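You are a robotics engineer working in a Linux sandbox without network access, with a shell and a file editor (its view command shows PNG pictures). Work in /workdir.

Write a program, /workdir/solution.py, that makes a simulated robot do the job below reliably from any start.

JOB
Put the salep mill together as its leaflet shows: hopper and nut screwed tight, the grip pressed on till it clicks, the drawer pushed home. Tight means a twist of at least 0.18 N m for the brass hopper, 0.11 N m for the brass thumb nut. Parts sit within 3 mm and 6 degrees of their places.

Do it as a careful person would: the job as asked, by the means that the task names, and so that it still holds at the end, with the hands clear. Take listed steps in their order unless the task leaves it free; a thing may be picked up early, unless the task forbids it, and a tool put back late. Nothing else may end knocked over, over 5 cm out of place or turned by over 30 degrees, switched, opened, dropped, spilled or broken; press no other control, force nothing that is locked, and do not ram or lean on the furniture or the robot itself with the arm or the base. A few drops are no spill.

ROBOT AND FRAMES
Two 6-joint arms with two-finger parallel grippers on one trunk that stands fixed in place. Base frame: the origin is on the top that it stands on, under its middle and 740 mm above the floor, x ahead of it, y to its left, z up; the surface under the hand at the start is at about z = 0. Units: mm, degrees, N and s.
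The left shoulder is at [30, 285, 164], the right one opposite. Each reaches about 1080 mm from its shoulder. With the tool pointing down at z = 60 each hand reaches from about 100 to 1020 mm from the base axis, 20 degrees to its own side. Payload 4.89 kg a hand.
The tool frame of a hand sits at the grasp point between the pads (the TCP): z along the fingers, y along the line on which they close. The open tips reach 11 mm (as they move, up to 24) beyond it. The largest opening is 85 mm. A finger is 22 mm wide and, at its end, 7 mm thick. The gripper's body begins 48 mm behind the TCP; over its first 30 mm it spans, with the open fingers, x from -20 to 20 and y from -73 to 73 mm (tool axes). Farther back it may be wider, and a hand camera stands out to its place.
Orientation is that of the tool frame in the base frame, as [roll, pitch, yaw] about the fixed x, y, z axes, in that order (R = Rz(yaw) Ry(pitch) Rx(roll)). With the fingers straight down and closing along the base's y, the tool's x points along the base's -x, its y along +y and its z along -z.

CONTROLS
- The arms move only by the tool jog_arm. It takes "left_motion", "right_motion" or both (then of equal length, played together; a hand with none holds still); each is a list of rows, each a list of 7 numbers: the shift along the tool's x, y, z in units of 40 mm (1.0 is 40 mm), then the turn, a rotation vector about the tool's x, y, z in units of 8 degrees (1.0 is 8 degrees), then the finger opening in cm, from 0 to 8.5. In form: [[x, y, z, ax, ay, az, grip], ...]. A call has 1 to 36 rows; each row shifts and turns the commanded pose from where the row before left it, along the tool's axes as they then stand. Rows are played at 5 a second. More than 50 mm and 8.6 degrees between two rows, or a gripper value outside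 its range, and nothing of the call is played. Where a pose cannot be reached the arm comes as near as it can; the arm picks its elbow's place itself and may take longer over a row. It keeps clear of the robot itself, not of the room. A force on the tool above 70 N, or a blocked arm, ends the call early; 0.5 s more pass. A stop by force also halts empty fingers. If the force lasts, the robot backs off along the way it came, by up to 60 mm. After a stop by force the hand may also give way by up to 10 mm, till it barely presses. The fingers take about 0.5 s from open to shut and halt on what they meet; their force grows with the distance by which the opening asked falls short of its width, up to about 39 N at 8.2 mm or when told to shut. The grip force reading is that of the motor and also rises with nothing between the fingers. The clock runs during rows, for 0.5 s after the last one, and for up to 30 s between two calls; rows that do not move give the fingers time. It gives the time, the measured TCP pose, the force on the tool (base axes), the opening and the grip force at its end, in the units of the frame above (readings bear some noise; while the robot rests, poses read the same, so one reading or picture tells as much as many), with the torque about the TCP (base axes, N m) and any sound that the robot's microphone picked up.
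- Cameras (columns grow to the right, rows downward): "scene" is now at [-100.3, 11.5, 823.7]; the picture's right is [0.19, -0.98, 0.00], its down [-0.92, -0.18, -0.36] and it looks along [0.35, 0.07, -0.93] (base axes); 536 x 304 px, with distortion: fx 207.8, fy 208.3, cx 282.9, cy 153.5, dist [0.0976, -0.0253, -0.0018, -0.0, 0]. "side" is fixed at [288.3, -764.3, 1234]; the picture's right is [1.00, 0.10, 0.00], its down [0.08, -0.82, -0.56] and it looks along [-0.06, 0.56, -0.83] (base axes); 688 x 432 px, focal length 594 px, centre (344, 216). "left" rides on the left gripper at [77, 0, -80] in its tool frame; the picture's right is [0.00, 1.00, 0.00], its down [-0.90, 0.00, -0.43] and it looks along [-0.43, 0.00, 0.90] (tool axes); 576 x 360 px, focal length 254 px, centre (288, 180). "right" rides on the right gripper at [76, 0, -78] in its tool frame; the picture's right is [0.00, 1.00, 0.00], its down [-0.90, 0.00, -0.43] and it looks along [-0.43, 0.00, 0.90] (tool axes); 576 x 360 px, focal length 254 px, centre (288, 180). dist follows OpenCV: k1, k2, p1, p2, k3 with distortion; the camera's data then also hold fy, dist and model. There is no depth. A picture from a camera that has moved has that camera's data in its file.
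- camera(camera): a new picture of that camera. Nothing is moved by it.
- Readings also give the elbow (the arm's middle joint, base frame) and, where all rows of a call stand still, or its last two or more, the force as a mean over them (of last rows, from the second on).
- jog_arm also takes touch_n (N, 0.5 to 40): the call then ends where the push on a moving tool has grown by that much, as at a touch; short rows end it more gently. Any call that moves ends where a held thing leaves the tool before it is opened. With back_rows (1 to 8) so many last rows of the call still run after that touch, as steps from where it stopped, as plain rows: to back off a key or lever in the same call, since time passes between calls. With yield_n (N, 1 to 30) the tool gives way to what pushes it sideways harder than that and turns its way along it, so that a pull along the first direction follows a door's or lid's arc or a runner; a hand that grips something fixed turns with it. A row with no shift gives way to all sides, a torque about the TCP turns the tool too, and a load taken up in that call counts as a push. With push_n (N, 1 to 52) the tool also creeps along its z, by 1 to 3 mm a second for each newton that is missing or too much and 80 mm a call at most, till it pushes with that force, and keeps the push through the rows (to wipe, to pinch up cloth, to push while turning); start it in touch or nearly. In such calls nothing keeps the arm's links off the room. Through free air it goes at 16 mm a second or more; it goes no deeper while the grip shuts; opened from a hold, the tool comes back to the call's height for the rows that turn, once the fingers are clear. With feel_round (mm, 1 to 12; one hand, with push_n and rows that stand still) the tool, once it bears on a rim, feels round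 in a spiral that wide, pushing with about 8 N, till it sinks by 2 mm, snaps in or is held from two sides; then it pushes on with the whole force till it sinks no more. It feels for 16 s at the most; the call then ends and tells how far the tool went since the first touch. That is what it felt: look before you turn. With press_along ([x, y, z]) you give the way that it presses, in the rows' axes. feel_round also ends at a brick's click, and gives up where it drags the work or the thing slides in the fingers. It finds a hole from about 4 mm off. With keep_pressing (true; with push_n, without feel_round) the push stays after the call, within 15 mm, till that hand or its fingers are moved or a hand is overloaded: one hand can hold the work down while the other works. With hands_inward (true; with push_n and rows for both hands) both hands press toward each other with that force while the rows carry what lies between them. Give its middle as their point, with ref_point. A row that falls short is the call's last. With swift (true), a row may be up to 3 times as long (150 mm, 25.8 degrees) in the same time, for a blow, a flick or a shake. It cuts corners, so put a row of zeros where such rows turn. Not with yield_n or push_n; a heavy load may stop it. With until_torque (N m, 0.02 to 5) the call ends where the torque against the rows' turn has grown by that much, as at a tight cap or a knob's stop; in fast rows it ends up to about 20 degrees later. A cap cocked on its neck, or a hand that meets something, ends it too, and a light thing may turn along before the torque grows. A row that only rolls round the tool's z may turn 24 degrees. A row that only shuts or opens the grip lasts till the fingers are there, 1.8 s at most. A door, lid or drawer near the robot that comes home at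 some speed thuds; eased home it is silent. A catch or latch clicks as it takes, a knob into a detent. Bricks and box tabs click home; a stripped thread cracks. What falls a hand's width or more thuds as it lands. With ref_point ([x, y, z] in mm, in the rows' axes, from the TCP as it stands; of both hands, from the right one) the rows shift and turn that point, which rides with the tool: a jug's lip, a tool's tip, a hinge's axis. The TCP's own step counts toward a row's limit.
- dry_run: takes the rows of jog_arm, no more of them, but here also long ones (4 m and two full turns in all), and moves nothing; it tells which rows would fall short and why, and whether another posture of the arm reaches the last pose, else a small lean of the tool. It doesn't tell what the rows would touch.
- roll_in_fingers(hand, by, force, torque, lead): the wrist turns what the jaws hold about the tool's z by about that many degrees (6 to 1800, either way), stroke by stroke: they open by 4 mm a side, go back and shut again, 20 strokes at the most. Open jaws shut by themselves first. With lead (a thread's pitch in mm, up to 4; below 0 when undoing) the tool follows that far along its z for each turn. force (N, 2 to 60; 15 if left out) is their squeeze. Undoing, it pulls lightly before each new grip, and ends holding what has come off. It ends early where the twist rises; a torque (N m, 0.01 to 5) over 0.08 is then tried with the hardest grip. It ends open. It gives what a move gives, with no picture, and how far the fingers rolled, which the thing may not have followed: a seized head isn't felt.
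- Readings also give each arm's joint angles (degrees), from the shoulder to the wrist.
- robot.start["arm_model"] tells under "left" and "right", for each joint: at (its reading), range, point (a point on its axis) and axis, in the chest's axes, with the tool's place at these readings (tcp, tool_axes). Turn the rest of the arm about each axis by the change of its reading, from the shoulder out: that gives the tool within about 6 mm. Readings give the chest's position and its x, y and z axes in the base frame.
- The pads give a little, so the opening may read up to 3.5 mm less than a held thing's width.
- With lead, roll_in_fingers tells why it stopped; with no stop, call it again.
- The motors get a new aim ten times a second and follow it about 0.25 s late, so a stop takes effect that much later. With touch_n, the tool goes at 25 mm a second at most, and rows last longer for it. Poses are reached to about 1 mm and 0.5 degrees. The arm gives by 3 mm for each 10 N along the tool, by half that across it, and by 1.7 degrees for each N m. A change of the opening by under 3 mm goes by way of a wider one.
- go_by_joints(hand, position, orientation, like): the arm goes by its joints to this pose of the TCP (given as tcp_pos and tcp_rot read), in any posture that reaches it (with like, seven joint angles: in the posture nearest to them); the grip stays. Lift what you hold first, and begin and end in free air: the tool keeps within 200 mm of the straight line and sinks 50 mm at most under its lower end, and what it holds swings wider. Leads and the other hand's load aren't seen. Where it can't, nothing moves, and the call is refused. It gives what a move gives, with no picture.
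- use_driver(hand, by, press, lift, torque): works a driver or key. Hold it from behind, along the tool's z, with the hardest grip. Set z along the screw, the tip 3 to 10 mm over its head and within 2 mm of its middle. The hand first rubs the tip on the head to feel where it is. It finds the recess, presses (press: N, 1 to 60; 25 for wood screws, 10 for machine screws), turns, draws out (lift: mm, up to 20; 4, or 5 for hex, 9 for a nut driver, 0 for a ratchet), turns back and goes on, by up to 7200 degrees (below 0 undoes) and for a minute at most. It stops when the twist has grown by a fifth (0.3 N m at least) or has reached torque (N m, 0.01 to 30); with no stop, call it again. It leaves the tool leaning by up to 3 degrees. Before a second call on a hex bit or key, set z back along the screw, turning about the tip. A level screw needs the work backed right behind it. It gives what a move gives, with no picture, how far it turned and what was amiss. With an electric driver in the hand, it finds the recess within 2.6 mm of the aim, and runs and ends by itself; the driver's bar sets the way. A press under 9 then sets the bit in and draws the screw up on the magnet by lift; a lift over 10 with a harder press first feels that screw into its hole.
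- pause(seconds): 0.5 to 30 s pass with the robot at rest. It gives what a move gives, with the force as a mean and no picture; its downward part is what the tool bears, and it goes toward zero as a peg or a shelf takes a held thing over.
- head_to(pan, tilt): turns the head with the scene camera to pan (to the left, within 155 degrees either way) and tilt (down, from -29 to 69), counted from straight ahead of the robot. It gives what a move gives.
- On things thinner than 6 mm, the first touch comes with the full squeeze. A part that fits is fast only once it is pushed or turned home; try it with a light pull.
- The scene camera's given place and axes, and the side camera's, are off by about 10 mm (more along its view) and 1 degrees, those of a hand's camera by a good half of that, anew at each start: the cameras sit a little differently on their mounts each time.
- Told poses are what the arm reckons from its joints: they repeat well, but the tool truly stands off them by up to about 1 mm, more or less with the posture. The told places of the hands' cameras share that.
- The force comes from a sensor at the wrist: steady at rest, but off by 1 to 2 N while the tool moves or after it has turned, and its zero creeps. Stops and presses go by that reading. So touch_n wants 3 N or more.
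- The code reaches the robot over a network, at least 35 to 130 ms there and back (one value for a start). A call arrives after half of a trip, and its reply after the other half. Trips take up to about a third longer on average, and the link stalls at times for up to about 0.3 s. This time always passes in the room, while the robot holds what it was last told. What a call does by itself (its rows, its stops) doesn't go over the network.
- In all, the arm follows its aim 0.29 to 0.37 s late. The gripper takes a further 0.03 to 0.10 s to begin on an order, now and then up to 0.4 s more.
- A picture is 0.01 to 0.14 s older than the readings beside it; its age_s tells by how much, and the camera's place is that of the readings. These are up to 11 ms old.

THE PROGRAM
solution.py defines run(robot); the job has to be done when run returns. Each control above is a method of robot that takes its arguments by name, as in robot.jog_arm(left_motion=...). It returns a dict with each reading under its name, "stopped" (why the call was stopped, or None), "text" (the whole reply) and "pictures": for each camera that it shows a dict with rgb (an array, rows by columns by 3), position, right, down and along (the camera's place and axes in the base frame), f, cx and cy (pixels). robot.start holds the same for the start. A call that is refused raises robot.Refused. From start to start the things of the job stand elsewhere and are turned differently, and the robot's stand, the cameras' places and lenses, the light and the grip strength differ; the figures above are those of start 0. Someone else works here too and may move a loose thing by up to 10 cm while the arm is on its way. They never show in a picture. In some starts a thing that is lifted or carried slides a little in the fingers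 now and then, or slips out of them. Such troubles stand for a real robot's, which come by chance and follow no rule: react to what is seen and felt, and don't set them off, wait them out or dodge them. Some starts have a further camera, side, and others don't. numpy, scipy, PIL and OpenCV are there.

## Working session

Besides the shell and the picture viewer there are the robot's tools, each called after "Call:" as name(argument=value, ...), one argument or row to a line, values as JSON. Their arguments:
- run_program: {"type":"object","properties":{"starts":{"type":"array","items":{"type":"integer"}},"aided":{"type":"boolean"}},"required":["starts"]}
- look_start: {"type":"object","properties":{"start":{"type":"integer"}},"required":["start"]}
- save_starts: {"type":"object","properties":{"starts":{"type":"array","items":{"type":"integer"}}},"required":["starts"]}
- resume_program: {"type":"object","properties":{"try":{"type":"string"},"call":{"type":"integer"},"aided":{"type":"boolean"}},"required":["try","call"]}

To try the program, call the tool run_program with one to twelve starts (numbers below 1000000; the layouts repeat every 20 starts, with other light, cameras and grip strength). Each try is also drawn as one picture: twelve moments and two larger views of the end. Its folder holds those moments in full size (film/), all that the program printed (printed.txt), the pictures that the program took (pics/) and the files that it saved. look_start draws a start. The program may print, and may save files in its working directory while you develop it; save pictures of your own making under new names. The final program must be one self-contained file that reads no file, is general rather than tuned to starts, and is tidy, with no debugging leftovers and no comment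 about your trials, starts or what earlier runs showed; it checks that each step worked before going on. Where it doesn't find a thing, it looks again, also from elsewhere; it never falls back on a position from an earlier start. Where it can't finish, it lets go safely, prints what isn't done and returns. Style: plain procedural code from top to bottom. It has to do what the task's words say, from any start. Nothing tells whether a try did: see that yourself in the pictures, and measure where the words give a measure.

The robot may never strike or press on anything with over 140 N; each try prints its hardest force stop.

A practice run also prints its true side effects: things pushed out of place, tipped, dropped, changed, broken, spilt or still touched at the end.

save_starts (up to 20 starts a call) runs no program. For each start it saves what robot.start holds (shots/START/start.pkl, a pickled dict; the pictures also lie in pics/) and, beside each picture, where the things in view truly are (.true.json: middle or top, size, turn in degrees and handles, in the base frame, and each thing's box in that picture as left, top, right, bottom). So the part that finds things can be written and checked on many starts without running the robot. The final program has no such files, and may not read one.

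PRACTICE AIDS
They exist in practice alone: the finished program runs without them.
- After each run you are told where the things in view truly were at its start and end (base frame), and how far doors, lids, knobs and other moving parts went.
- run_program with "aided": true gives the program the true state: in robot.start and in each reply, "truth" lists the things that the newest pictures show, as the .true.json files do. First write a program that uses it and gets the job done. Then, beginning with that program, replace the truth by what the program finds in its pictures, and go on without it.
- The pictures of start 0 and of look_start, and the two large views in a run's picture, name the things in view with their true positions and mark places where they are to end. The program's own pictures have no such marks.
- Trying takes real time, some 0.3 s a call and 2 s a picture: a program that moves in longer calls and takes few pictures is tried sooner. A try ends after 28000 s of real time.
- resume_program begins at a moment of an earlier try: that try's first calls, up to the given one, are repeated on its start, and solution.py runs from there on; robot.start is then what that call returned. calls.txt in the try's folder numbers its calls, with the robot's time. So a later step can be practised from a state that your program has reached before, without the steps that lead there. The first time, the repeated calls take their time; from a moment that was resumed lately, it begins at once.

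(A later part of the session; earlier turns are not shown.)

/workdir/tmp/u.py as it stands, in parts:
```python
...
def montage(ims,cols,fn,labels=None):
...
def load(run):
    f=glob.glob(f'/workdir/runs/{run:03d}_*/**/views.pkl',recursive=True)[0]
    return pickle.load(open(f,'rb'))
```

```bash
cd /workdir && for i in 1 2 3 4; do echo "## test$i"; cat src/test$i.py; done; cat tmp/u.py tmp/sum.py
```

```text
## test1
HOME={'left':shift(350,420,300)@DOWN,'right':shift(350,-420,300)@DOWN}
W={}
def at(p,yaw): return shift(*p)@turn(0,0,yaw)@DOWN
def travel(h,goal,z=260):
    a=aims[h].copy();a[2,3]=max(z,a[2,3]);b=goal.copy();b[2,3]=max(z,b[2,3])
    ya,yb=heading(-a[:3,0]),heading(-b[:3,0])
    move(h,a,at((a[:3,3]+b[:3,3])/2,(ya+yb)/2),b,goal,rest=1)
def begin(robot):
    link.update(robot=Spy(robot),readings=robot.start)
    for h in HANDS: aims[h]=tool_pose(h);jaws[h]=min(85,opening_of(h))
def calib(h):
    jaws[h]=30;V=[]
    for yaw,z in((-70,150),(0,200),(70,150)):
        b=true_pose('box');travel(h,at(b[:3,3]+[0,0,z],yaw)@shift(-20),z=200);V.append(look(h))
    W['box'],sc=fit_mount(h,true_pose('box'),V,(24,16,12,8,6,4,3,2,2))
    m=inv(NOMINAL_MOUNT)@mounts[h];say(h,'mount',m[:3,3].round(2).tolist(),rotvec(m).round(2).tolist(),sc,brief(W['box']),tell('box'))
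def pick(h,n,G,width):
    P=true_pose(n);jaws[h]=min(85,width+14)
    travel(h,shift(0,0,45)@P@G);v=look(h)
    P,sc=fit(n,true_pose(n),[v],[2,2,.3,.3,.3,2]);say(n,brief(P),sc,tell(n))
    move(h,P@G,pace=12,rest=1);settle(h,P@G);T=tool_pose(h)
    set_jaws(h,0);H=inv(T)@P
    move(h,shift(0,0,50)@aims[h],pace=12,rest=1);v=look(h)
    Q,sc=fit(n,v['tool']@H,[v],[1,1,.3,1,1,2]);H2=inv(v['tool'])@Q
    say('held',opening_of(h),brief(inv(H)@H2),sc);held[h]=(n,H2)
def over(h,seat,gap,others=()):
    n,H=held[h]
    travel(h,W['box']@shift(0,0,gap)@seat@inv(H),z=290);v=look(h)
    B,sc=fit('box',W['box'],[v],[2,2,.2,.1,.1,2],others=[(o,W['box']@SEAT[o]) for o in others]);say('box',brief(B),sc,tell('box'));W['box']=B
def goal(h,seat,gap): return W['box']@shift(0,0,gap)@seat@inv(held[h][1])
def where(h): return brief(inv(W['box'])@tool_pose(h)@held[h][1])+f' F {force_on(h)}'
def lower(h,seat,gap):
    move(h,goal(h,seat,gap),pace=8,rest=1);settle(h,goal(h,seat,gap),held[h][1][:3,3]);say('above',where(h))
    s=move(h,goal(h,seat,-2),pace=1.5,touch_n=5);say('down',where(h),s)
def release(h):
    n=held.pop(h)[0];set_jaws(h,opening_of(h)+10);aims[h]=tool_pose(h)
    move(h,shift(0,0,40)@aims[h],pace=12,rest=1);look(h);say(tell(n),tell('box'))
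def press(h,f=12,**kw):
    s=jog(h,still_rows(h,6),push_n=f,**kw);aims[h]=tool_pose(h);say('press',where(h),s)
SEAT=dict(drawer=shift(0,-5,22),spindle=shift(0,0,58.7),ring=shift(0,0,70),hopper=shift(0,0,70),cover=shift(0,0,119),crank=shift(0,0,142.8),nut=shift(0,0,151.8),grip=shift(72,0,151.8))
def grasp(z,width,yaw,x=0,y=0): return at((x,y,z+tip_reach(width)),yaw)
def rel(n,yaw): return yaw-heading(true_pose(n)[:3,0])
def free_seat(h,n,yaw):
    Q=inv(W['box'])@at((0,0,0),yaw)@held[h][1]
    return SEAT[n]@turn(0,0,heading(Q[:3,0]))
def do_drawer(h='left'):
    pick(h,'drawer',grasp(14,57,90,0,-26),57)
    over(h,shift(0,-100,1.8)@SEAT['drawer'],50)
    g=goal(h,shift(0,-100,1.8)@SEAT['drawer'],0);move(h,g,pace=10,rest=1);settle(h,g);say(where(h));look(h)
    s=move(h,goal(h,shift(0,-46,1.8)@SEAT['drawer'],0),pace=4,touch_n=5);say(where(h),s)
    release(h)
    jaws[h]=0;g=W['box']@grasp(31,0,90,0,-132)
    move(h,shift(0,0,45)@g,g,pace=12)
    s=move(h,W['box']@grasp(31,0,90,0,-74),pace=2,touch_n=4);say(brief(inv(W['box'])@tool_pose(h)),force_on(h),s)
    move(h,W['box']@grasp(31,0,90,0,-95),W['box']@grasp(90,0,90,0,-95),rest=1);look(h);say(tell('drawer'),tell('box'),brief(inv(true_pose('box'))@true_pose('drawer')))
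def do_spindle(h='left'):
    y=wrap(rel('spindle',0))
    pick(h,'spindle',grasp(62,12,y),12)
    seat=SEAT['spindle']@turn(0,0,60*round(heading(free_seat(h,'spindle',0)[:3,0])/60))
    over(h,seat,35);lower(h,seat,14);press(h);release(h)
def do_ring(h='left'):
    pick(h,'ring',grasp(11,39,-90),39)
    seat=SEAT['ring']@turn(0,0,180)
    over(h,seat,100,['spindle']);lower(h,seat,14);press(h);release(h)
def do_hopper(h='left'):
    pick(h,'hopper',grasp(30,58,rel('hopper',0)),58)
    seat=free_seat(h,'hopper',0)
    over(h,seat,100,['spindle','ring']);lower(h,seat,14);press(h,8)
    r=link['readings']=link['robot'].roll_in_fingers(hand=h,by=1080,force=20,torque=0.25,lead=2);aims[h]=tool_pose(h);say(where(h));release(h)
def run(robot):
    begin(robot)
    try:
        for h in HANDS: travel(h,HOME[h],360)
        calib('right');travel('right',HOME['right']);calib('left')
        do_drawer();do_spindle();do_ring();do_hopper()
        travel('left',HOME['left'])
    finally: dump()
## test2
def tz(h): return link['readings'][h+'_wrist_torque'][2]
def restore():
    mounts['left']=NOMINAL_MOUNT@shift(5.29,-2.7,-.24)@turn(-.06,1.04,.2)
    mounts['right']=NOMINAL_MOUNT@shift(-1.65,-2.29,11.56)@turn(.33,.04,.26)
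    W['box']=shift(304.7,-8.5,-.4)@turn(0,0,-131.7)
def roll(h,**kw):
    r=link['readings']=link['robot'].roll_in_fingers(hand=h,**kw);aims[h]=tool_pose(h);jaws[h]=opening_of(h)
    say('roll',kw,r['time_s'],r.get('fingers rolled'),r['stopped'],[l for l in r['text'].split('\n') if 'stopped' in l],brief(tool_pose(h)),tz(h))
def curve(h,n,limit,step):
    say('open',tz(h));set_jaws(h,0);t0=tz(h);say('shut',t0,force_on(h))
    for i in range(25):
        g=aims[h]@turn(0,0,step);jog(h,rows_between(aims[h],g,0)+still_rows(h,2));aims[h]=g
        say(i,round(heading(tool_pose(h)[:3,0]),1),tz(h),TRUTH[NAMES[n]]['yaw'],TRUTH['mill box']['yaw'])
        if abs(tz(h)-t0)>limit: break
    set_jaws(h,opening_of(h)+10);say('open',tz(h))
def do_cover(h='right'):
    pick(h,'cover',grasp(13.5,20,rel('cover',0)),20)
    seat=free_seat(h,'cover',0)
    over(h,seat,55,['hopper']);lower(h,seat,50);press(h,8);release(h)
def do_crank(h='right'):
    pick(h,'crank',grasp(1,11,180,18),11)
    seat=SEAT['crank']
    over(h,seat,35,['hopper','cover']);lower(h,seat,25);press(h,8);release(h)
def do_nut(h='right'):
    pick(h,'nut',grasp(3,26,rel('nut',0)),26)
    seat=free_seat(h,'nut',0)
    over(h,seat,30,['hopper','cover','crank']);lower(h,seat,16);press(h,6)
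    roll(h,by=1800,force=10,torque=0.05,lead=1);say(tell('nut'),tell('crank'));curve(h,'nut',.16,2);release(h)
def do_grip(h='right'):
    pick(h,'grip',grasp(8,24,rel('grip',0)),24)
    seat=free_seat(h,'grip',0)
    over(h,seat,30,['hopper','cover','crank']);lower(h,seat,20)
    for f in (8,15,22,30): press(h,f);say(tell('grip'),tell('box'))
    release(h)
def run(robot):
    begin(robot);restore()
    try:
        h='left';jaws[h]=0;held[h]=('hopper',inv(tool_pose(h))@shift(304.7,-8.5,74.4))
        roll(h,by=1080,force=10,torque=0.07,lead=2);say(tell('hopper'),tell('box'))
        curve(h,'hopper',0.3,2);release(h);travel(h,HOME[h])
        do_cover();do_crank();do_nut();do_grip();travel('right',HOME['right'])
    finally: dump()
## test3
def hold_crank(o):
    jaws[o]=35
    g=W['box']@SEAT['crank']@turn(0,0,W['cy'])@shift(72,0,6)@turn(0,45,0)@DOWN@turn(0,0,180)@shift(0,0,-15)
    a=shift(0,0,80)@g@shift(0,0,-40)
    say(link['robot'].dry_run(**{o+'_motion':rows_between(aims[o],a,35,500,90)+rows_between(a,g,35,500,90)}))
    move(o,a,g@shift(0,0,-40),rest=1);look(o);move(o,g,pace=8,rest=1);look(o);set_jaws(o,0);say('holder',opening_of(o),force_on(o))
def run(robot):
    begin(robot);restore();W['box']=shift(303.1,-6.9,-.5)@turn(0,0,-135.8);W['cy']=60
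    try:
        h='right'
        pick(h,'crank',grasp(1,22,180,-1),16)
        seat=SEAT['crank']@turn(0,0,W['cy']+20)
        over(h,seat,35,['hopper','cover']);say(tell('spindle'));lower(h,seat,25);press(h,4)
        for k in range(7):
            g=aims[h]@turn(0,0,4);jog(h,rows_between(aims[h],g,0,spin=1),push_n=4);aims[h]=tool_pose(h);say(where(h),tell('spindle'))
        press(h,12);release(h);travel(h,HOME[h])
        W['cy']=TRUTH['mill crank']['yaw']-TRUTH['mill box']['yaw']
        h='left'
        pick(h,'nut',grasp(3,26,rel('nut',-60)),26)
        seat=free_seat(h,'nut',-90)
        over(h,seat,30,['hopper','cover']);hold_crank('right');lower(h,seat,16);press(h,6);look('right');look(h);link['robot'].camera(camera='side')
        for k in range(4):
            roll(h,by=1800,force=10,torque=0.05,lead=1);say(tell('nut'),tell('crank'),tell('spindle'))
            if link['readings']['stopped']: break
        curve(h,'nut',.16,2);release(h)
        for k in range(4):
            link['readings']=link['robot'].pause(seconds=2);say(link['readings']['left_wrist_torque'])
        travel(h,HOME[h])
        h='right';set_jaws(h,35);move(h,aims[h]@shift(0,0,-50));move(h,shift(0,0,60)@aims[h],HOME[h])
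        pick(h,'grip',grasp(8,24,rel('grip',0)),24)
        W['cy']=TRUTH['mill crank']['yaw']-TRUTH['mill box']['yaw']
        seat=shift(*apply(turn(0,0,W['cy']),[72,0,0])-[72,0,0])@free_seat(h,'grip',0)
        over(h,seat,40,['hopper','cover'])
        C,sc=fit('crank',W['box']@SEAT['crank']@turn(0,0,W['cy']),[look(h)],[1,1,.2,.2,.2,2]);say(brief(inv(W['box'])@C),sc)
        seat[:2,3]=apply(inv(W['box'])@C,[72,0,24])[:2]
        lower(h,seat,20)
        for f in (8,15,22,30,38): press(h,f);say(tell('grip'),tell('box'))
        release(h);travel(h,HOME[h])
    finally: dump()
## test4
def hold_crank(o):
    jaws[o]=35
    g=W['box']@SEAT['crank']@turn(0,0,W['cy'])@shift(72,0,6)@turn(0,45,0)@DOWN@turn(0,0,180)@shift(0,0,-15)
    a=shift(0,0,80)@g@shift(0,0,-40)
    move(o,a,g@shift(0,0,-40),rest=1);look(o);move(o,g,pace=8,rest=1);look(o);set_jaws(o,0);say('holder',opening_of(o),force_on(o))
def run(robot):
    begin(robot);restore();W['box']=shift(303.1,-6.9,-.5)@turn(0,0,-135.8);W['cy']=60
    try:
        h='right'
        for yaw in(-60,0,60):
            g=at((255,-256,37),yaw);a=shift(0,0,200)@g
            say(link['robot'].dry_run(left_motion=rows_between(aims['left'],a,40,900,90)+rows_between(a,g,40,20,90))['text'])
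        pick(h,'nut',grasp(3,26,rel('nut',0)),26)
        travel(h,shift(400,-150,14)@turn(0,0,-108)@inv(held[h][1]),100);move(h,shift(0,0,-4)@aims[h],pace=2);release(h);travel(h,HOME[h]);link['robot'].camera(camera='side')
        W['cy']=TRUTH['mill crank']['yaw']-TRUTH['mill box']['yaw']
        h='left'
        pick(h,'nut',grasp(3,26,rel('nut',-60)),26)
        seat=free_seat(h,'nut',-90)
        over(h,seat,30,['hopper','cover']);hold_crank('right');lower(h,seat,16);press(h,6);look('right');look(h);link['robot'].camera(camera='side')
        for k in range(4):
            roll(h,by=1800,force=10,torque=0.05,lead=1);say(tell('nut'),tell('crank'),tell('spindle'))
            if link['readings']['stopped']: break
        curve(h,'nut',.16,2);release(h)
        for k in range(4):
            link['readings']=link['robot'].pause(seconds=2);say(link['readings']['left_wrist_torque'])
        travel(h,HOME[h])
        h='right';set_jaws(h,35);move(h,aims[h]@shift(0,0,-50));move(h,shift(0,0,60)@aims[h],HOME[h])
        pick(h,'grip',grasp(8,24,rel('grip',0)),24)
        W['cy']=TRUTH['mill crank']['yaw']-TRUTH['mill box']['yaw']
        seat=shift(*apply(turn(0,0,W['cy']),[72,0,0])-[72,0,0])@free_seat(h,'grip',0)
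        over(h,seat,40,['hopper','cover'])
        C,sc=fit('crank',W['box']@SEAT['crank']@turn(0,0,W['cy']),[look(h)],[1,1,.2,.2,.2,2]);say(brief(inv(W['box'])@C),sc)
        seat[:2,3]=apply(inv(W['box'])@C,[72,0,24])[:2]
        lower(h,seat,20)
        for f in (8,15,22,30,38): press(h,f);say(tell('grip'),tell('box'))
        release(h);travel(h,HOME[h])
    finally: dump()
import pickle,numpy as np,cv2,glob,json
from PIL import Image
def montage(ims,cols,fn,labels=None):
    H=max(i.shape[0] for i in ims);W=max(i.shape[1] for i in ims)
    rows=-(-len(ims)//cols)
    o=np.zeros((H*rows,W*cols,3),np.uint8)
    for k,i in enumerate(ims):
        if i.ndim==2: i=np.dstack([i]*3)
        o[k//cols*H:k//cols*H+i.shape[0],k%cols*W:k%cols*W+i.shape[1]]=i
        if labels: cv2.putText(o,str(labels[k]),(k%cols*W+3,k//cols*H+13),0,0.45,(0,255,255),1,cv2.LINE_AA)
    Image.fromarray(o).save(fn)
def load(run):
    f=glob.glob(f'/workdir/runs/{run:03d}_*/**/views.pkl',recursive=True)[0]
    return pickle.load(open(f,'rb'))
import json,pickle,numpy as np
from PIL import Image
for s in range(20):
    d=pickle.load(open(f'shots/{s}/start.pkl','rb'))
    T={}
    for c in d['pictures']:
        for t in json.load(open(f'shots/{s}/pics/000_{c}.true.json'))['things']: T[t['name']]=t
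    print('==',s,d['left_tcp_pos'],d['right_tcp_pos'],d.get('head pan, tilt'),d['chest position'],list(d['pictures']),[ (p['rgb'].shape,p['f']) for p in d['pictures'].values()])
    for n,t in T.items(): print('   ',n,t['centre'],t['size'],t['yaw'],t['tilt'],t['foot_top_z'],{k:v for k,v in t.items() if k not in('name','centre','size','yaw','tilt','foot_top_z','box')} or '')
for c,cols in(('side',3),('scene',3)):
  for h in range(2):
    ims=[pickle.load(open(f'shots/{s}/start.pkl','rb'))['pictures'].get(c,{'rgb':np.zeros((10,10,3),np.uint8)})['rgb'] for s in range(h*10,h*10+10)]
    H=max(i.shape[0] for i in ims);W=max(i.shape[1] for i in ims)
    o=np.zeros((H*4,W*3,3),np.uint8)
    for k,i in enumerate(ims): o[k//3*H:k//3*H+i.shape[0],k%3*W:k%3*W+i.shape[1]]=i
    Image.fromarray(o).save(f'tmp/{c}{h}.png')
```

```bash
cd /workdir && cut -c1-330 runs/010_start17/log.txt; tail -5 runs/010_start17/calls.txt
```

```text
1 dry_run {'left_motion': 11} None       ['left hand would fall short: row 5, 6, 7, 8, 9, 10, 11 (row 5: the arm would meet the other arm; short by 21.0 mm and 0.0 degrees; no clear posture reaches the last pose from here; it does with the tool turned by [-7.0, 13.0, 0.0] degrees about the base axes)']
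# left hand would fall short: row 5, 6, 7, 8, 9, 10, 11 (row 5: the arm would meet the other arm; short by 21.0 mm and 0.0 degrees; no clear posture reaches the last pose from here; it does with the tool turned by [-7.0, 13.0, 0.0] degrees about the base axes)
2 dry_run {'left_motion': 11} None       ['left hand would fall short: row 5, 6, 7, 8, 9, 10, 11 (row 5: the arm would meet the other arm; short by 5.0 mm and 0.0 degrees; no clear posture reaches the last pose from here; it does with the tool turned by [-30.0, 0.0, 0.0] degrees about the base axes)']
# left hand would fall short: row 5, 6, 7, 8, 9, 10, 11 (row 5: the arm would meet the other arm; short by 5.0 mm and 0.0 degrees; no clear posture reaches the last pose from here; it does with the tool turned by [-30.0, 0.0, 0.0] degrees about the base axes)
3 dry_run {'left_motion': 11} None       ['left hand would fall short: row 8, 9, 10, 11 (row 8: the arm would meet the other arm; short by 8.0 mm and 0.0 degrees; no clear posture reaches the last pose from here; it does with the tool turned by [-13.0, 8.0, 0.0] degrees about the base axes)']
# left hand would fall short: row 8, 9, 10, 11 (row 8: the arm would meet the other arm; short by 8.0 mm and 0.0 degrees; no clear posture reaches the last pose from here; it does with the tool turned by [-13.0, 8.0, 0.0] degrees about the base axes)
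4 jog_arm {'right_motion': 13} 332.1 [254.5, -255.1, 83.0] [179.8, 0.1, -179.9] [4.4, 1.8, -4.8] [-0.03, 0.7, -0.19] 40.0 0.1 
5 camera {'camera': 'right'} None       
# nut [255.2, -256.0, 9.7] yaw -108.0 tilt 0.0 0.7170244925710043 true nut [255.0, -256.0, 20.0] yaw -108.0 tilt 0 z [10.0, 31.0]
6 jog_arm {'right_motion': 5} 334.1 [255.6, -255.1, 36.6] [179.8, 0.1, -179.9] [4.3, 1.6, -5.1] [-0.01, 0.71, -0.21] 40.0 0.2 
7 jog_arm {'right_motion': 2} 335.2 [254.8, -256.6, 36.6] [179.8, 0.1, -179.9] [4.7, 1.7, -5.3] [-0.03, 0.73, -0.2] 40.0 0.0 
8 jog_arm {'right_motion': 2} 336.4 [255.7, -255.6, 37.4] [-179.6, -0.3, -179.9] [4.0, 1.6, -4.8] [-0.02, 0.64, -0.19] 40.0 0.0 
9 jog_arm {'right_motion': 2} 337.5 [254.8, -255.7, 36.5] [179.8, 0.1, -179.9] [4.6, 1.6, -5.1] [0.0, 0.73, -0.19] 40.0 0.1 
10 jog_arm {'right_motion': 2} 338.6 [255.8, -256.3, 37.1] [179.8, 0.1, -179.9] [4.5, 1.5, -5.3] [-0.01, 0.73, -0.2] 40.0 0.0 
11 jog_arm {'right_motion': 2} 339.8 [254.5, -256.5, 37.0] [179.8, 0.1, -179.9] [4.2, 1.2, -5.3] [0.06, 0.69, -0.18] 40.0 0.0 
12 jog_arm {'right_motion': 2} 340.9 [255.8, -255.5, 37.1] [-179.7, -0.3, 179.7] [4.1, 1.8, -5.3] [-0.05, 0.66, -0.2] 40.0 0.0 
13 jog_arm {'right_motion': 2} 342.1 [254.9, -256.5, 37.2] [-179.7, -0.3, 179.7] [4.5, 1.7, -5.8] [-0.03, 0.74, -0.22] 40.0 0.2 
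14 jog_arm {'right_motion': 2} 343.3 [254.7, -255.6, 36.1] [-179.8, 0.2, -179.8] [4.4, 1.5, -5.4] [0.0, 0.68, -0.21] 40.0 0.1 
15 jog_arm {'right_motion': 3} 344.8 [254.7, -255.7, 36.2] [179.7, 0.2, -179.8] [4.0, 1.8, -4.9] [-0.02, 0.64, -0.22] 25.9 40.1 
16 jog_arm {'right_motion': 6} 346.8 [254.5, -255.7, 86.5] [179.7, 0.2, -179.8] [4.1, 1.4, -5.7] [0.03, 0.67, -0.21] 25.9 39.4 
17 camera {'camera': 'right'} None       
# held 25.9 [-0.5, 0.2, -0.0] yaw -0.0 tilt 0.3 0.6841386341930071
18 jog_arm {'right_motion': 10} 349.6 [399.5, -150.2, 40.1] [-179.7, 0.3, -179.8] [4.4, 1.4, -6.2] [0.0, 0.69, -0.19] 25.9 39.7 
19 jog_arm {'right_motion': 2} 350.8 [399.6, -150.2, 36.7] [-179.7, 0.3, -179.8] [4.4, 1.8, -5.4] [-0.05, 0.71, -0.21] 25.9 39.8 
20 jog_arm {'right_motion': 3} 352.4 [399.6, -150.2, 36.5] [-179.7, 0.3, -179.8] [4.6, 1.7, -4.9] [-0.04, 0.73, -0.2] 35.5 0.0 
21 jog_arm {'right_motion': 5} 354.1 [399.4, -150.3, 76.1] [-179.7, 0.3, -179.8] [4.3, 1.7, -5.9] [-0.02, 0.67, -0.22] 35.5 0.0 
22 camera {'camera': 'right'} None       
# true nut [400.0, -150.0, 20.0] yaw -108.0 tilt 0 z [10.0, 31.0] true box [303.0, -7.0, 40.0] yaw -136.0 tilt 0 z [0.0, 80.0]
23 jog_arm {'right_motion': 16} 358.2 [349.6, -419.4, 301.2] [-179.7, 0.0, 179.7] [4.3, 1.8, -5.1] [-0.06, 0.72, -0.21] 35.5 0.1 
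24 camera {'camera': 'side'} None       
25 jog_arm {'left_motion': 23} 363.9 [400.6, -150.3, 82.3] [-179.9, 0.1, 120.0] [-0.7, -3.7, 0.0] [0.52, -0.08, -0.07] 40.3 0.1 
26 camera {'camera': 'left'} None       
# nut [399.7, -150.0, 9.7] yaw -108.0 tilt 0.0 0.7191661631343865 true nut [400.0, -150.0, 20.0] yaw -108.0 tilt 0 z [10.0, 31.0]
27 jog_arm {'left_motion': 5} 365.8 [400.2, -150.3, 37.4] [-179.9, 0.1, 120.0] [-1.7, -3.9, 0.1] [0.54, -0.2, -0.08] 40.3 0.0 
28 jog_arm {'left_motion': 2} 366.9 [398.9, -150.6, 36.5] [-179.9, 0.1, 120.0] [-0.8, -3.7, -0.3] [0.51, -0.06, -0.07] 40.3 0.1 
29 jog_arm {'left_motion': 2} 368.1 [399.8, -149.3, 37.5] [-179.9, 0.2, 120.0] [-1.5, -4.0, -0.4] [0.55, -0.18, -0.07] 40.3 0.0 
30 jog_arm {'left_motion': 2} 369.2 [399.8, -150.5, 36.3] [179.9, -0.3, 120.0] [-0.6, -4.0, -0.5] [0.55, -0.04, -0.09] 40.3 0.1 
31 jog_arm {'left_motion': 2} 370.4 [399.6, -149.6, 37.5] [179.9, -0.3, 120.0] [-0.9, -3.4, -0.3] [0.47, -0.09, -0.08] 40.3 0.0 
32 jog_arm {'left_motion': 3} 371.9 [399.5, -149.5, 37.4] [-179.9, 0.1, 120.0] [-0.6, -3.9, 0.1] [0.56, -0.03, -0.08] 25.9 39.5 
33 jog_arm {'left_motion': 6} 373.9 [399.7, -149.8, 87.8] [179.9, -0.2, 120.0] [-1.4, -3.5, -1.5] [0.48, -0.16, -0.09] 25.9 39.2 
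34 camera {'camera': 'left'} None       
# held 25.9 [0.3, 0.3, 0.0] yaw 0.0 tilt 0.3 0.8096375583136661
35 jog_arm {'left_motion': 16} 377.9 [303.4, -5.7, 209.1] [179.9, 0.0, 90.0] [-1.9, -4.8, -0.8] [0.68, -0.23, -0.1] 25.9 39.6 
36 camera {'camera': 'left'} None       
# box [303.6, -6.7, -0.5] yaw -135.9 tilt 0.0 0.7293136132498289 true box [303.0, -7.0, 40.0] yaw -136.0 tilt 0 z [0.0, 80.0]
37 jog_arm {'right_motion': 17} 382.3 [314.6, -116.5, 186.9] [-179.9, 44.8, -83.7] [2.1, 1.7, -1.2] [-0.02, 0.17, 0.27] 35.5 0.1 
38 camera {'camera': 'right'} None       
39 jog_arm {'right_motion': 6} 384.4 [312.4, -88.0, 158.9] [-179.9, 44.7, -83.7] [1.9, 1.6, -1.1] [-0.02, 0.16, 0.24] 35.5 0.0 
40 camera {'camera': 'right'} None       
41 jog_arm {'right_motion': 3} 386.2 [312.5, -88.1, 159.0] [-179.9, 44.7, -83.7] [1.9, 2.0, -1.6] [0.0, 0.18, 0.23] 18.1 40.2 
# holder 18.1 [ 1.9  2.  -1.6]
42 jog_arm {'left_motion': 3} 387.6 [302.8, -5.8, 194.5] [179.9, 0.0, 90.0] [-1.7, -5.2, -1.9] [0.73, -0.2, -0.1] 25.9 39.5 
43 jog_arm {'left_motion': 2} 388.7 [303.9, -5.8, 195.0] [179.9, 0.0, 90.1] [-1.3, -5.2, -1.2] [0.73, -0.13, -0.1] 25.9 39.8 
# above [-0.1, 0.3, 167.8] yaw -2.0 tilt 0.3 F [-1.3 -5.2 -1.2]
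44 jog_arm {'left_motion': 12, 'touch_n': 5} 390.3 [304.0, -5.6, 192.2] [-180.0, 0.0, 90.0] [-0.7, 0.0, 0.6] [0.04, -0.07, -0.02] 25.9 39.7 ["stopped in row 5 (left hand): the force on the tool changed by as much as was asked; the commanded pose now lies on the row's line, as far along as the tool got"]
# down [-0.2, 0.1, 165.0] yaw -2.1 tilt 0.2 F [-0.7  0.   0.6] stopped in row 5 (left hand): the force on the tool changed by as much as was asked; the commanded pose now lies on the row's line, as far along as the tool got
45 jog_arm {'left_motion': 6, 'push_n': 6} 392.3 [304.4, -6.0, 192.1] [-179.6, -0.4, 90.0] [-1.1, 0.9, 5.6] [-0.02, -0.06, -0.02] 25.9 39.6 
# press [-0.3, 0.4, 164.9] yaw -2.1 tilt 0.3 F [-1.1  0.9  5.6] None
46 camera {'camera': 'right'} None       
47 camera {'camera': 'left'} None       
48 camera {'camera': 'side'} None       
49 roll_in_fingers {'hand': 'left', 'by': 1800, 'force': 10, 'torque': 0.05, 'lead': 1} 454.4 [303.1, -7.6, 184.7] [-179.2, 0.1, -20.2] [-1.8, -0.9, -0.6] [0.13, -0.24, -0.05] 38.9 0.1 ['fingers rolled: 1010.0', 'strokes: 7']
# roll {'by': 1800, 'force': 10, 'torque': 0.05, 'lead': 1} 454.4 1010.0 None [] [303.1, -7.6, 184.7] yaw -20.2 tilt 179.2 -0.05
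# true nut [303.0, -7.0, 166.0] yaw -68.0 tilt 0 z [156.0, 177.0] true crank [307.0, -43.0, 154.0] yaw -83.0 tilt 3 z [140.0, 169.0] true spindle [303.0, -7.0, 112.0] yaw 151.0 tilt 0 z [59.0, 165.0]
50 roll_in_fingers {'hand': 'left', 'by': 1800, 'force': 10, 'torque': 0.05, 'lead': 1} 514.6 [302.4, -7.8, 182.0] [-179.1, 0.0, -19.8] [-1.5, -1.4, -0.9] [0.16, -0.2, -0.07] 38.9 0.0 ['fingers rolled: 900.0', 'strokes: 6']
# roll {'by': 1800, 'force': 10, 'torque': 0.05, 'lead': 1} 514.6 900.0 None [] [302.4, -7.8, 182.0] yaw -19.8 tilt 179.1 -0.07
# true nut [303.0, -8.0, 164.0] yaw 118.0 tilt 1 z [153.0, 174.0] true crank [307.0, -43.0, 154.0] yaw -83.0 tilt 3 z [140.0, 169.0] true spindle [303.0, -7.0, 112.0] yaw 151.0 tilt 1 z [59.0, 165.0]
51 roll_in_fingers {'hand': 'left', 'by': 1800, 'force': 10, 'torque': 0.05, 'lead': 1} 550.1 [303.0, -7.6, 181.5] [-179.3, -1.2, 49.4] [-1.0, -1.2, -0.7] [0.14, -0.14, -0.03] 38.9 0.1 ['fingers rolled: 325.0', 'strokes: 4', 'stopped: the twist at the wrist rose to the torque asked for']
# roll {'by': 1800, 'force': 10, 'torque': 0.05, 'lead': 1} 550.1 325.0 the twist at the wrist rose to the torque asked for ['stopped: the twist at the wrist rose to the torque asked for'] [303.0, -7.6, 181.5] yaw 49.4 tilt 178.6 -0.03
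# true nut [303.0, -8.0, 163.0] yaw 129.0 tilt 1 z [152.0, 174.0] true crank [307.0, -44.0, 155.0] yaw -83.0 tilt 2 z [140.0, 169.0] true spindle [303.0, -7.0, 112.0] yaw 151.0 tilt 1 z [59.0, 166.0]
# open -0.03
52 jog_arm {'left_motion': 3} 551.7 [303.1, -7.7, 181.6] [-179.4, -1.2, 49.4] [-0.9, -1.3, -0.2] [0.13, -0.15, -0.04] 25.9 39.6 
# shut -0.04 [-0.9 -1.3 -0.2]
53 jog_arm {'left_motion': 3} 553.0 [303.1, -7.7, 181.6] [-179.4, -1.2, 47.4] [-0.9, -1.2, -0.7] [0.14, -0.14, -0.04] 25.9 39.9 
# 0 47.4 -0.04 127.0 -136.0
54 jog_arm {'left_motion': 3} 554.4 [303.1, -7.7, 181.6] [-179.3, -1.2, 45.7] [-0.9, -1.0, -0.9] [0.1, -0.14, -0.02] 25.9 40.1 
# 1 45.7 -0.02 125.0 -136.0
55 jog_arm {'left_motion': 3} 555.7 [303.1, -7.7, 181.6] [-179.3, -1.2, 43.7] [-1.1, -0.9, -0.4] [0.11, -0.15, -0.03] 25.9 40.0 
# 2 43.7 -0.03 123.0 -136.0
56 jog_arm {'left_motion': 3} 557.1 [303.1, -7.8, 181.6] [-179.2, -1.1, 41.7] [-1.0, -1.5, -0.1] [0.19, -0.15, 0.0] 25.9 39.0 
# 3 41.7 0.0 121.0 -136.0
57 jog_arm {'left_motion': 3} 558.4 [303.2, -7.8, 181.6] [-179.2, -1.1, 39.7] [-0.8, -1.7, -0.9] [0.19, -0.13, 0.0] 25.9 39.7 
# 4 39.7 0.0 119.0 -136.0
58 jog_arm {'left_motion': 3} 559.8 [303.2, -7.8, 181.6] [-179.2, -1.1, 37.6] [-1.2, -1.4, -0.5] [0.15, -0.17, -0.01] 25.9 39.9 
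# 5 37.6 -0.01 117.0 -136.0
59 jog_arm {'left_motion': 3} 561.1 [303.2, -7.9, 181.6] [-179.1, -1.1, 35.4] [-0.6, -1.6, -1.0] [0.16, -0.1, -0.02] 25.9 40.1 
# 6 35.4 -0.02 115.0 -136.0
60 jog_arm {'left_motion': 3} 562.5 [303.2, -7.9, 181.6] [-179.1, -1.1, 33.5] [-0.9, -1.6, -0.6] [0.16, -0.14, -0.01] 25.9 40.3 
# 7 33.5 -0.01 113.0 -136.0
61 jog_arm {'left_motion': 3} 563.8 [303.3, -8.0, 181.6] [-179.0, -1.0, 31.4] [-1.3, -1.7, -0.4] [0.2, -0.2, -0.01] 25.9 40.2 
# 8 31.4 -0.01 111.0 -136.0
62 jog_arm {'left_motion': 3} 565.2 [303.3, -8.0, 181.6] [-179.0, -1.0, 29.5] [-0.9, -1.6, -0.3] [0.18, -0.14, 0.0] 25.9 39.1 
# 9 29.5 0.0 109.0 -136.0
63 jog_arm {'left_motion': 3} 566.5 [303.2, -8.3, 181.5] [-178.9, -1.0, 27.4] [-1.1, -1.0, -0.6] [0.1, -0.16, -0.02] 25.9 39.5 
# 10 27.4 -0.02 107.0 -136.0
64 jog_arm {'left_motion': 3} 567.9 [303.2, -7.9, 181.4] [-179.1, -0.9, 25.5] [-1.2, -4.0, -0.7] [0.14, -0.19, 0.0] 25.9 40.4 
# 11 25.5 0.0 105.0 -136.0
65 jog_arm {'left_motion': 3} 569.2 [303.3, -8.1, 181.4] [-179.0, -0.9, 23.4] [-1.0, -2.4, -0.4] [0.21, -0.17, 0.0] 25.9 40.0 
# 12 23.4 0.0 103.0 -136.0
66 jog_arm {'left_motion': 3} 570.6 [303.3, -8.2, 181.4] [-178.9, -0.9, 21.5] [-1.3, -2.2, -0.6] [0.21, -0.18, -0.02] 25.9 39.5 
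# 13 21.5 -0.02 101.0 -136.0
67 jog_arm {'left_motion': 3} 571.9 [303.3, -8.3, 181.4] [-178.9, -0.8, 19.4] [-1.6, -1.9, -0.6] [0.19, -0.24, -0.03] 25.9 40.0 
# 14 19.4 -0.03 99.0 -136.0
68 jog_arm {'left_motion': 3} 573.3 [303.4, -8.0, 181.4] [-179.0, -0.8, 17.5] [-1.0, -3.3, -0.7] [0.04, -0.15, -0.03] 25.9 39.5 
# 15 17.5 -0.03 97.0 -136.0
69 jog_arm {'left_motion': 3} 574.6 [303.4, -8.2, 181.4] [-178.9, -0.7, 15.5] [-1.5, -2.9, -0.7] [0.25, -0.22, -0.01] 25.9 39.7 
# 16 15.5 -0.01 95.0 -136.0
70 jog_arm {'left_motion': 3} 576.0 [303.4, -8.3, 181.4] [-178.8, -0.7, 13.5] [-1.2, -2.5, -1.1] [0.23, -0.19, -0.01] 25.9 40.0 
# 17 13.5 -0.01 93.0 -136.0
71 jog_arm {'left_motion': 3} 577.3 [303.4, -8.0, 181.4] [-179.0, -0.7, 11.5] [-1.5, -4.4, -1.1] [0.13, -0.2, -0.01] 25.9 40.2 
# 18 11.5 -0.01 91.0 -136.0
72 jog_arm {'left_motion': 3} 578.7 [302.9, -8.2, 181.4] [-178.9, -0.8, 9.6] [1.1, -2.1, -0.3] [0.21, -0.26, -0.03] 25.9 40.0 
# 19 9.6 -0.03 89.0 -136.0
73 jog_arm {'left_motion': 3} 580.0 [303.3, -7.9, 181.4] [-179.0, -0.3, 7.5] [0.2, -4.5, -1.1] [0.08, -0.25, 0.0] 25.9 39.3 
# 20 7.5 0.0 87.0 -136.0
74 jog_arm {'left_motion': 3} 581.4 [303.3, -8.4, 181.4] [-178.8, -0.3, 5.6] [-0.7, -3.3, -0.3] [-0.02, -0.24, -0.01] 25.9 40.0 
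# 21 5.6 -0.01 86.0 -136.0
75 jog_arm {'left_motion': 3} 582.7 [303.4, -8.0, 181.3] [-179.0, -0.3, 3.5] [-0.6, -4.3, -0.8] [0.04, -0.15, -0.02] 25.9 40.1 
# 22 3.5 -0.02 83.0 -136.0
76 jog_arm {'left_motion': 3} 584.1 [303.5, -8.4, 181.4] [-178.8, -0.2, 1.6] [-1.4, -3.7, -1.0] [0.04, -0.28, 0.01] 25.9 39.8 
# 23 1.6 0.01 82.0 -136.0
77 jog_arm {'left_motion': 3} 585.4 [303.5, -8.0, 181.3] [-179.0, -0.2, -0.5] [-1.1, -4.1, -1.2] [0.02, -0.2, 0.01] 25.9 40.0 
# 24 -0.5 0.01 80.0 -136.0
78 jog_arm {'left_motion': 3} 587.0 [302.4, -8.1, 181.4] [-178.5, -0.2, -0.5] [-1.7, -1.1, -0.9] [0.12, -0.22, -0.07] 35.5 0.1 
# open -0.07
79 jog_arm {'left_motion': 3} 588.5 [302.4, -8.1, 181.4] [-178.5, -0.2, -0.5] [-1.5, -1.1, -0.7] [0.13, -0.2, -0.06] 45.5 0.1 
80 jog_arm {'left_motion': 5} 590.3 [302.1, -7.4, 221.5] [-178.6, -0.3, -0.5] [-1.6, -0.8, -1.1] [0.1, -0.21, -0.08] 45.5 0.0 
81 camera {'camera': 'left'} None       
# true nut [303.0, -8.0, 163.0] yaw 80.0 tilt 1 z [152.0, 173.0] true box [303.0, -7.0, 40.0] yaw -136.0 tilt 0 z [0.0, 80.0]
82 pause {'seconds': 2} 593.0 [312.8, -88.8, 159.9] [-179.8, 44.8, -83.7] [1.9, 0.0, 1.7] [-0.01, 0.15, 0.15] 18.1 40.1 
# [0.11, -0.25, -0.08]
83 pause {'seconds': 2} 595.7 [312.8, -88.8, 159.9] [-179.8, 44.8, -83.7] [2.0, -0.2, 1.8] [-0.02, 0.15, 0.16] 18.1 39.8 
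# [0.12, -0.26, -0.08]
84 pause {'seconds': 2} 598.3 [312.8, -88.8, 159.9] [-179.8, 44.8, -83.7] [1.9, -0.4, 1.7] [0.0, 0.16, 0.17] 18.1 39.9 
# [0.1, -0.22, -0.08]
85 pause {'seconds': 2} 600.9 [312.8, -88.8, 159.9] [-179.8, 44.8, -83.7] [1.9, -0.4, 1.8] [-0.01, 0.15, 0.18] 18.1 40.0 
# [0.08, -0.22, -0.08]
86 jog_arm {'left_motion': 28} 603.1 [310.7, 68.3, 267.0] [-179.0, 0.0, -32.6] [-0.8, -1.0, -0.6] [0.11, -0.13, -0.04] 45.5 0.0 ['left hand out of reach, approached as far as the arm can: row 7 (row 7: joint 6 at its end (1 is at the shoulder); short by 14.0 mm and 5.0 degrees)']
87 jog_arm {'right_motion': 3} 605.0 [312.8, -88.9, 160.0] [-179.9, 44.7, -83.7] [1.1, 2.3, -1.5] [-0.06, 0.13, 0.15] 35.1 0.1 
88 jog_arm {'right_motion': 2} 606.2 [316.4, -123.1, 194.5] [-179.8, 44.8, -83.8] [0.8, 2.5, -1.8] [-0.05, 0.06, 0.13] 35.1 0.1 
89 jog_arm {'right_motion': 15} 609.9 [350.3, -419.9, 301.4] [-180.0, -0.1, 179.9] [4.5, 2.0, -5.5] [-0.1, 0.71, -0.21] 35.1 0.1 
90 jog_arm {'right_motion': 13} 613.3 [392.3, -276.0, 87.2] [-180.0, -0.2, 179.9] [4.2, 2.2, -5.1] [-0.12, 0.68, -0.19] 38.5 0.0 
91 camera {'camera': 'right'} None       
# grip [391.9, -275.9, 9.7] yaw -54.0 tilt 0.0 0.55832191185273 true grip [392.0, -276.0, 26.0] yaw -54.0 tilt 0 z [10.0, 43.0]
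92 jog_arm {'right_motion': 5} 615.2 [392.2, -276.0, 41.6] [-180.0, 0.2, -179.6] [4.7, 1.6, -5.1] [-0.02, 0.73, -0.2] 38.5 0.0 
93 jog_arm {'right_motion': 2} 616.3 [392.1, -276.0, 41.6] [-180.0, 0.2, 179.9] [4.5, 1.9, -5.3] [-0.07, 0.71, -0.21] 38.5 0.1 
94 jog_arm {'right_motion': 3} 617.9 [392.1, -276.0, 41.6] [-180.0, 0.2, 179.9] [4.5, 1.8, -5.2] [-0.06, 0.71, -0.21] 23.7 39.6 
95 jog_arm {'right_motion': 6} 619.8 [391.6, -276.1, 91.8] [-180.0, 0.2, 179.9] [4.3, 1.9, -5.5] [-0.07, 0.68, -0.23] 23.7 39.8 
96 camera {'camera': 'right'} None       
# held 23.7 [0.1, 0.0, -0.1] yaw -0.0 tilt 0.2 0.6291005478744093
97 jog_arm {'right_motion': 15} 623.7 [312.4, -78.0, 223.4] [-180.0, 0.2, 179.9] [4.7, 2.1, -5.4] [-0.07, 0.74, -0.19] 23.7 39.9 
98 camera {'camera': 'right'} None       
# box [303.6, -6.7, -0.6] yaw -135.8 tilt 0.0 0.5072288435066052 true box [303.0, -7.0, 40.0] yaw -136.0 tilt 0 z [0.0, 80.0]
99 camera {'camera': 'right'} None       
# [0.7, 0.6, 142.8] yaw 52.5 tilt 0.0 0.4613719985647843
100 jog_arm {'right_motion': 4} 625.6 [312.3, -78.4, 202.9] [-180.0, 0.2, 179.9] [4.5, 2.1, -5.0] [-0.12, 0.7, -0.21] 23.7 39.6 
101 jog_arm {'right_motion': 2} 626.8 [312.5, -79.2, 202.8] [-179.5, 0.2, -179.6] [4.5, 1.8, -5.1] [-0.06, 0.71, -0.19] 23.7 39.4 
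102 jog_arm {'right_motion': 2} 627.9 [312.1, -78.3, 203.6] [-179.9, 0.5, -180.0] [4.5, 1.6, -5.6] [0.0, 0.7, -0.19] 23.7 39.9 
103 jog_arm {'right_motion': 2} 629.1 [311.4, -79.5, 203.4] [-179.9, 0.5, -180.0] [4.4, 1.8, -5.8] [-0.04, 0.7, -0.2] 23.7 39.9 
104 jog_arm {'right_motion': 2} 630.2 [312.3, -79.6, 202.3] [-179.9, 0.5, -180.0] [4.2, 2.0, -5.7] [-0.08, 0.67, -0.2] 23.7 40.2 
105 jog_arm {'right_motion': 2} 631.4 [312.3, -78.5, 203.0] [-179.9, 0.5, -180.0] [4.3, 1.7, -5.0] [-0.04, 0.65, -0.22] 23.7 40.2 
106 jog_arm {'right_motion': 2} 632.5 [311.4, -79.5, 204.1] [-179.9, 0.5, -180.0] [4.7, 2.2, -5.6] [-0.11, 0.72, -0.21] 23.7 39.9 
107 jog_arm {'right_motion': 2} 633.7 [312.1, -78.5, 203.0] [-179.9, 0.5, -180.0] [4.4, 2.0, -5.7] [-0.07, 0.69, -0.2] 23.7 39.9 
108 jog_arm {'right_motion': 2} 634.8 [312.4, -79.7, 203.1] [-179.9, 0.0, 180.0] [4.4, 2.3, -5.7] [-0.11, 0.71, -0.22] 23.7 39.7 
# above [44.8, 58.4, 171.7] yaw 82.0 tilt 0.4 F [ 4.4  2.3 -5.7]
109 jog_arm {'right_motion': 15, 'touch_n': 5} 638.8 [312.7, -79.6, 182.9] [179.9, 0.0, 180.0] [0.3, 0.6, 1.5] [0.11, -0.01, 0.01] 23.7 39.7 ['heard: snap', "stopped in row 15 (right hand): the force on the tool changed by as much as was asked; the commanded pose now lies on the row's line, as far along as the tool got"]
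# down [44.4, 58.4, 151.5] yaw 82.0 tilt 0.4 F [0.3 0.6 1.5] stopped in row 15 (right hand): the force on the tool changed by as much as was asked; the commanded pose now lies on the row's line, as far along as the tool got
110 jog_arm {'right_motion': 6, 'push_n': 8} 640.8 [312.6, -79.7, 182.7] [180.0, 0.1, 180.0] [-0.2, -4.0, 8.6] [0.13, -0.05, 0.02] 23.7 39.8 
# press [44.5, 58.5, 151.3] yaw 82.0 tilt 0.3 F [-0.2 -4.   8.6] None
# true grip [312.0, -80.0, 167.0] yaw -53.0 tilt 0 z [151.0, 184.0] true box [303.0, -7.0, 40.0] yaw -136.0 tilt 0 z [0.0, 80.0]
111 jog_arm {'right_motion': 6, 'push_n': 15} 642.7 [313.1, -80.8, 181.6] [180.0, 0.2, -180.0] [0.8, -6.8, 15.3] [0.11, 0.05, 0.01] 23.7 39.8 
# press [44.9, 59.7, 150.2] yaw 82.0 tilt 0.2 F [ 0.8 -6.8 15.3] None
# true grip [313.0, -81.0, 167.0] yaw -53.0 tilt 1 z [150.0, 183.0] true box [303.0, -7.0, 40.0] yaw -136.0 tilt 0 z [0.0, 80.0]
112 jog_arm {'right_motion': 6, 'push_n': 22} 644.7 [313.6, -81.8, 180.1] [-179.9, 0.7, -179.7] [0.6, -10.8, 20.9] [0.09, 0.0, 0.04] 23.7 39.4 
# press [45.1, 61.0, 148.7] yaw 82.3 tilt 0.3 F [  0.6 -10.8  20.9] None
# true grip [314.0, -82.0, 166.0] yaw -53.0 tilt 2 z [149.0, 183.0] true box [303.0, -7.0, 40.0] yaw -136.0 tilt 0 z [0.0, 80.0]
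113 jog_arm {'right_motion': 6, 'push_n': 30} 646.6 [314.2, -81.9, 174.0] [179.7, 0.7, -179.7] [1.4, -13.9, 28.1] [0.25, 0.04, 0.03] 23.7 39.7 
# press [44.6, 61.3, 142.6] yaw 82.3 tilt 0.5 F [  1.4 -13.9  28.1] None
# true grip [315.0, -82.0, 166.0] yaw -53.0 tilt 2 z [149.0, 182.0] true box [303.0, -7.0, 40.0] yaw -136.0 tilt 0 z [0.0, 80.0]
114 jog_arm {'right_motion': 6, 'push_n': 38} 648.6 [314.7, -82.0, 173.8] [179.5, 0.6, -179.5] [0.6, -18.7, 39.2] [0.29, 0.14, 0.14] 23.7 39.8 
# press [44.2, 61.6, 142.4] yaw 82.5 tilt 0.6 F [  0.6 -18.7  39.2] None
# true grip [315.0, -82.0, 166.0] yaw -52.0 tilt 2 z [149.0, 182.0] true box [303.0, -7.0, 40.0] yaw -136.0 tilt 0 z [0.0, 80.0]
115 jog_arm {'right_motion': 3} 651.0 [314.4, -81.8, 174.4] [179.2, 0.7, -179.5] [-0.3, -0.1, 0.1] [0.01, -0.06, 0.02] 34.0 0.1 
116 jog_arm {'right_motion': 5} 652.7 [312.3, -79.6, 199.1] [-179.9, 0.2, -179.5] [-0.3, -0.5, -0.3] [0.07, -0.05, -0.02] 34.0 0.1 
117 camera {'camera': 'right'} None       
# true grip [313.0, -81.0, 166.0] yaw -52.0 tilt 2 z [150.0, 183.0] true box [303.0, -7.0, 40.0] yaw -136.0 tilt 0 z [0.0, 80.0]
118 jog_arm {'right_motion': 14} 656.4 [348.4, -419.4, 300.1] [-179.8, 0.0, 179.6] [-0.4, 0.1, 0.1] [-0.02, -0.08, 0.01] 34.0 0.0 
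268 648.6 s jog_arm
269 651.0 s jog_arm
270 652.7 s jog_arm
271 652.8 s camera
272 656.4 s jog_arm
```

```bash
cd /workdir && cat > tmp/v1.py <<'E'
import sys;sys.path.insert(0,'tmp')
from u import *
ims=[];lab=[]
for s in (1,3,6,9,12,13):
    d=pickle.load(open(f'shots/{s}/start.pkl','rb'))
    p=d['pictures'].get('side') or d['pictures']['scene']
    ims.append(p['rgb']);lab.append(s)
montage(ims,3,'tmp/m.png',lab)
E
python3 tmp/v1.py; python3 tmp/sum.py | grep '==' | cut -c1-150
```

```text
== 0 [531.2, 179.3, 358.3] [546.8, -347.8, 358.5] [10.9, 69.1] [-0.0, 0.0, 164.0] ['scene', 'right', 'left', 'side'] [((304, 536, 3), 207.8), ((360, 5
== 1 [667.8, 379.6, 269.5] [542.8, -140.2, 344.9] None [-0.0, -0.0, 164.1] ['scene', 'right', 'left', 'side'] [((304, 536, 3), 413.3), ((360, 576, 3),
== 2 [578.2, 384.4, 354.0] [464.8, -97.6, 360.3] None [-0.0, 0.2, 164.1] ['scene', 'right', 'left', 'side'] [((304, 536, 3), 274.7), ((360, 576, 3), 2
== 3 [522.6, 570.0, 282.4] [559.3, -50.5, 344.2] None [0.0, -0.0, 163.9] ['scene', 'right', 'left', 'side'] [((304, 536, 3), 412.7), ((360, 576, 3), 2
== 4 [540.8, 149.4, 352.0] [496.8, -261.8, 332.4] None [-0.1, -0.1, 164.1] ['scene', 'right', 'left', 'side'] [((304, 536, 3), 413.3), ((360, 576, 3),
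== 5 [520.2, 365.0, 316.4] [552.7, -97.3, 324.8] None [-0.2, 0.1, 163.9] ['scene', 'right', 'left', 'side'] [((304, 536, 3), 379.8), ((360, 576, 3), 2
== 6 [512.0, 229.6, 281.6] [611.5, -336.6, 318.8] None [0.0, 0.1, 164.0] ['scene', 'right', 'left', 'side'] [((304, 536, 3), 413.3), ((360, 576, 3), 2
== 7 [551.8, 398.5, 369.4] [554.7, -81.7, 292.2] None [0.0, -0.1, 164.1] ['scene', 'right', 'left', 'side'] [((304, 536, 3), 344.9), ((360, 576, 3), 2
== 8 [641.2, 354.7, 312.3] [644.5, -183.3, 278.3] None [0.0, 0.3, 164.0] ['scene', 'right', 'left', 'side'] [((304, 536, 3), 413.3), ((360, 576, 3), 2
== 9 [539.4, 153.2, 339.6] [531.4, -300.5, 296.1] None [-0.1, -0.0, 163.9] ['scene', 'right', 'left', 'side'] [((304, 536, 3), 413.3), ((360, 576, 3),
== 10 [577.3, 471.4, 262.6] [537.3, -160.9, 349.4] None [0.2, -0.0, 164.2] ['scene', 'right', 'left', 'side'] [((304, 536, 3), 413.3), ((360, 576, 3),
== 11 [522.9, 376.6, 271.6] [544.0, -136.3, 349.5] None [0.1, 0.0, 163.9] ['scene', 'right', 'left', 'side'] [((304, 536, 3), 342.9), ((360, 576, 3), 
== 12 [517.4, 217.1, 329.7] [539.8, -152.7, 353.0] None [0.1, 0.1, 164.0] ['scene', 'right', 'left', 'side'] [((304, 536, 3), 267.6), ((360, 576, 3), 
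== 13 [547.0, 124.1, 301.8] [592.9, -397.3, 277.2] None [0.0, -0.0, 163.9] ['scene', 'right', 'left', 'side'] [((304, 536, 3), 293.8), ((360, 576, 3),
== 14 [525.4, 197.5, 268.1] [589.7, -269.3, 334.8] None [-0.1, -0.1, 164.1] ['scene', 'right', 'left', 'side'] [((304, 536, 3), 384.1), ((360, 576, 3)
== 15 [560.4, 440.8, 284.4] [548.7, -115.8, 297.7] [3.2, 61.5] [0.1, 0.0, 163.9] ['scene', 'right', 'left', 'side'] [((304, 536, 3), 228.0), ((360, 57
== 16 [543.2, 323.8, 322.2] [556.8, -70.3, 286.4] None [0.0, -0.0, 164.0] ['scene', 'right', 'left', 'side'] [((304, 536, 3), 385.5), ((360, 576, 3), 
== 17 [603.0, 248.0, 345.2] [626.7, -268.4, 303.7] None [0.0, -0.0, 164.1] ['scene', 'right', 'left', 'side'] [((304, 536, 3), 413.3), ((360, 576, 3),
== 18 [647.0, 394.7, 316.6] [465.6, -93.7, 364.4] None [0.0, 0.1, 164.0] ['scene', 'right', 'left', 'side'] [((304, 536, 3), 413.3), ((360, 576, 3), 2
== 19 [532.7, 175.7, 365.6] [587.9, -284.1, 335.5] None [-0.0, 0.0, 163.9] ['scene', 'right', 'left', 'side'] [((304, 536, 3), 340.4), ((360, 576, 3),
```

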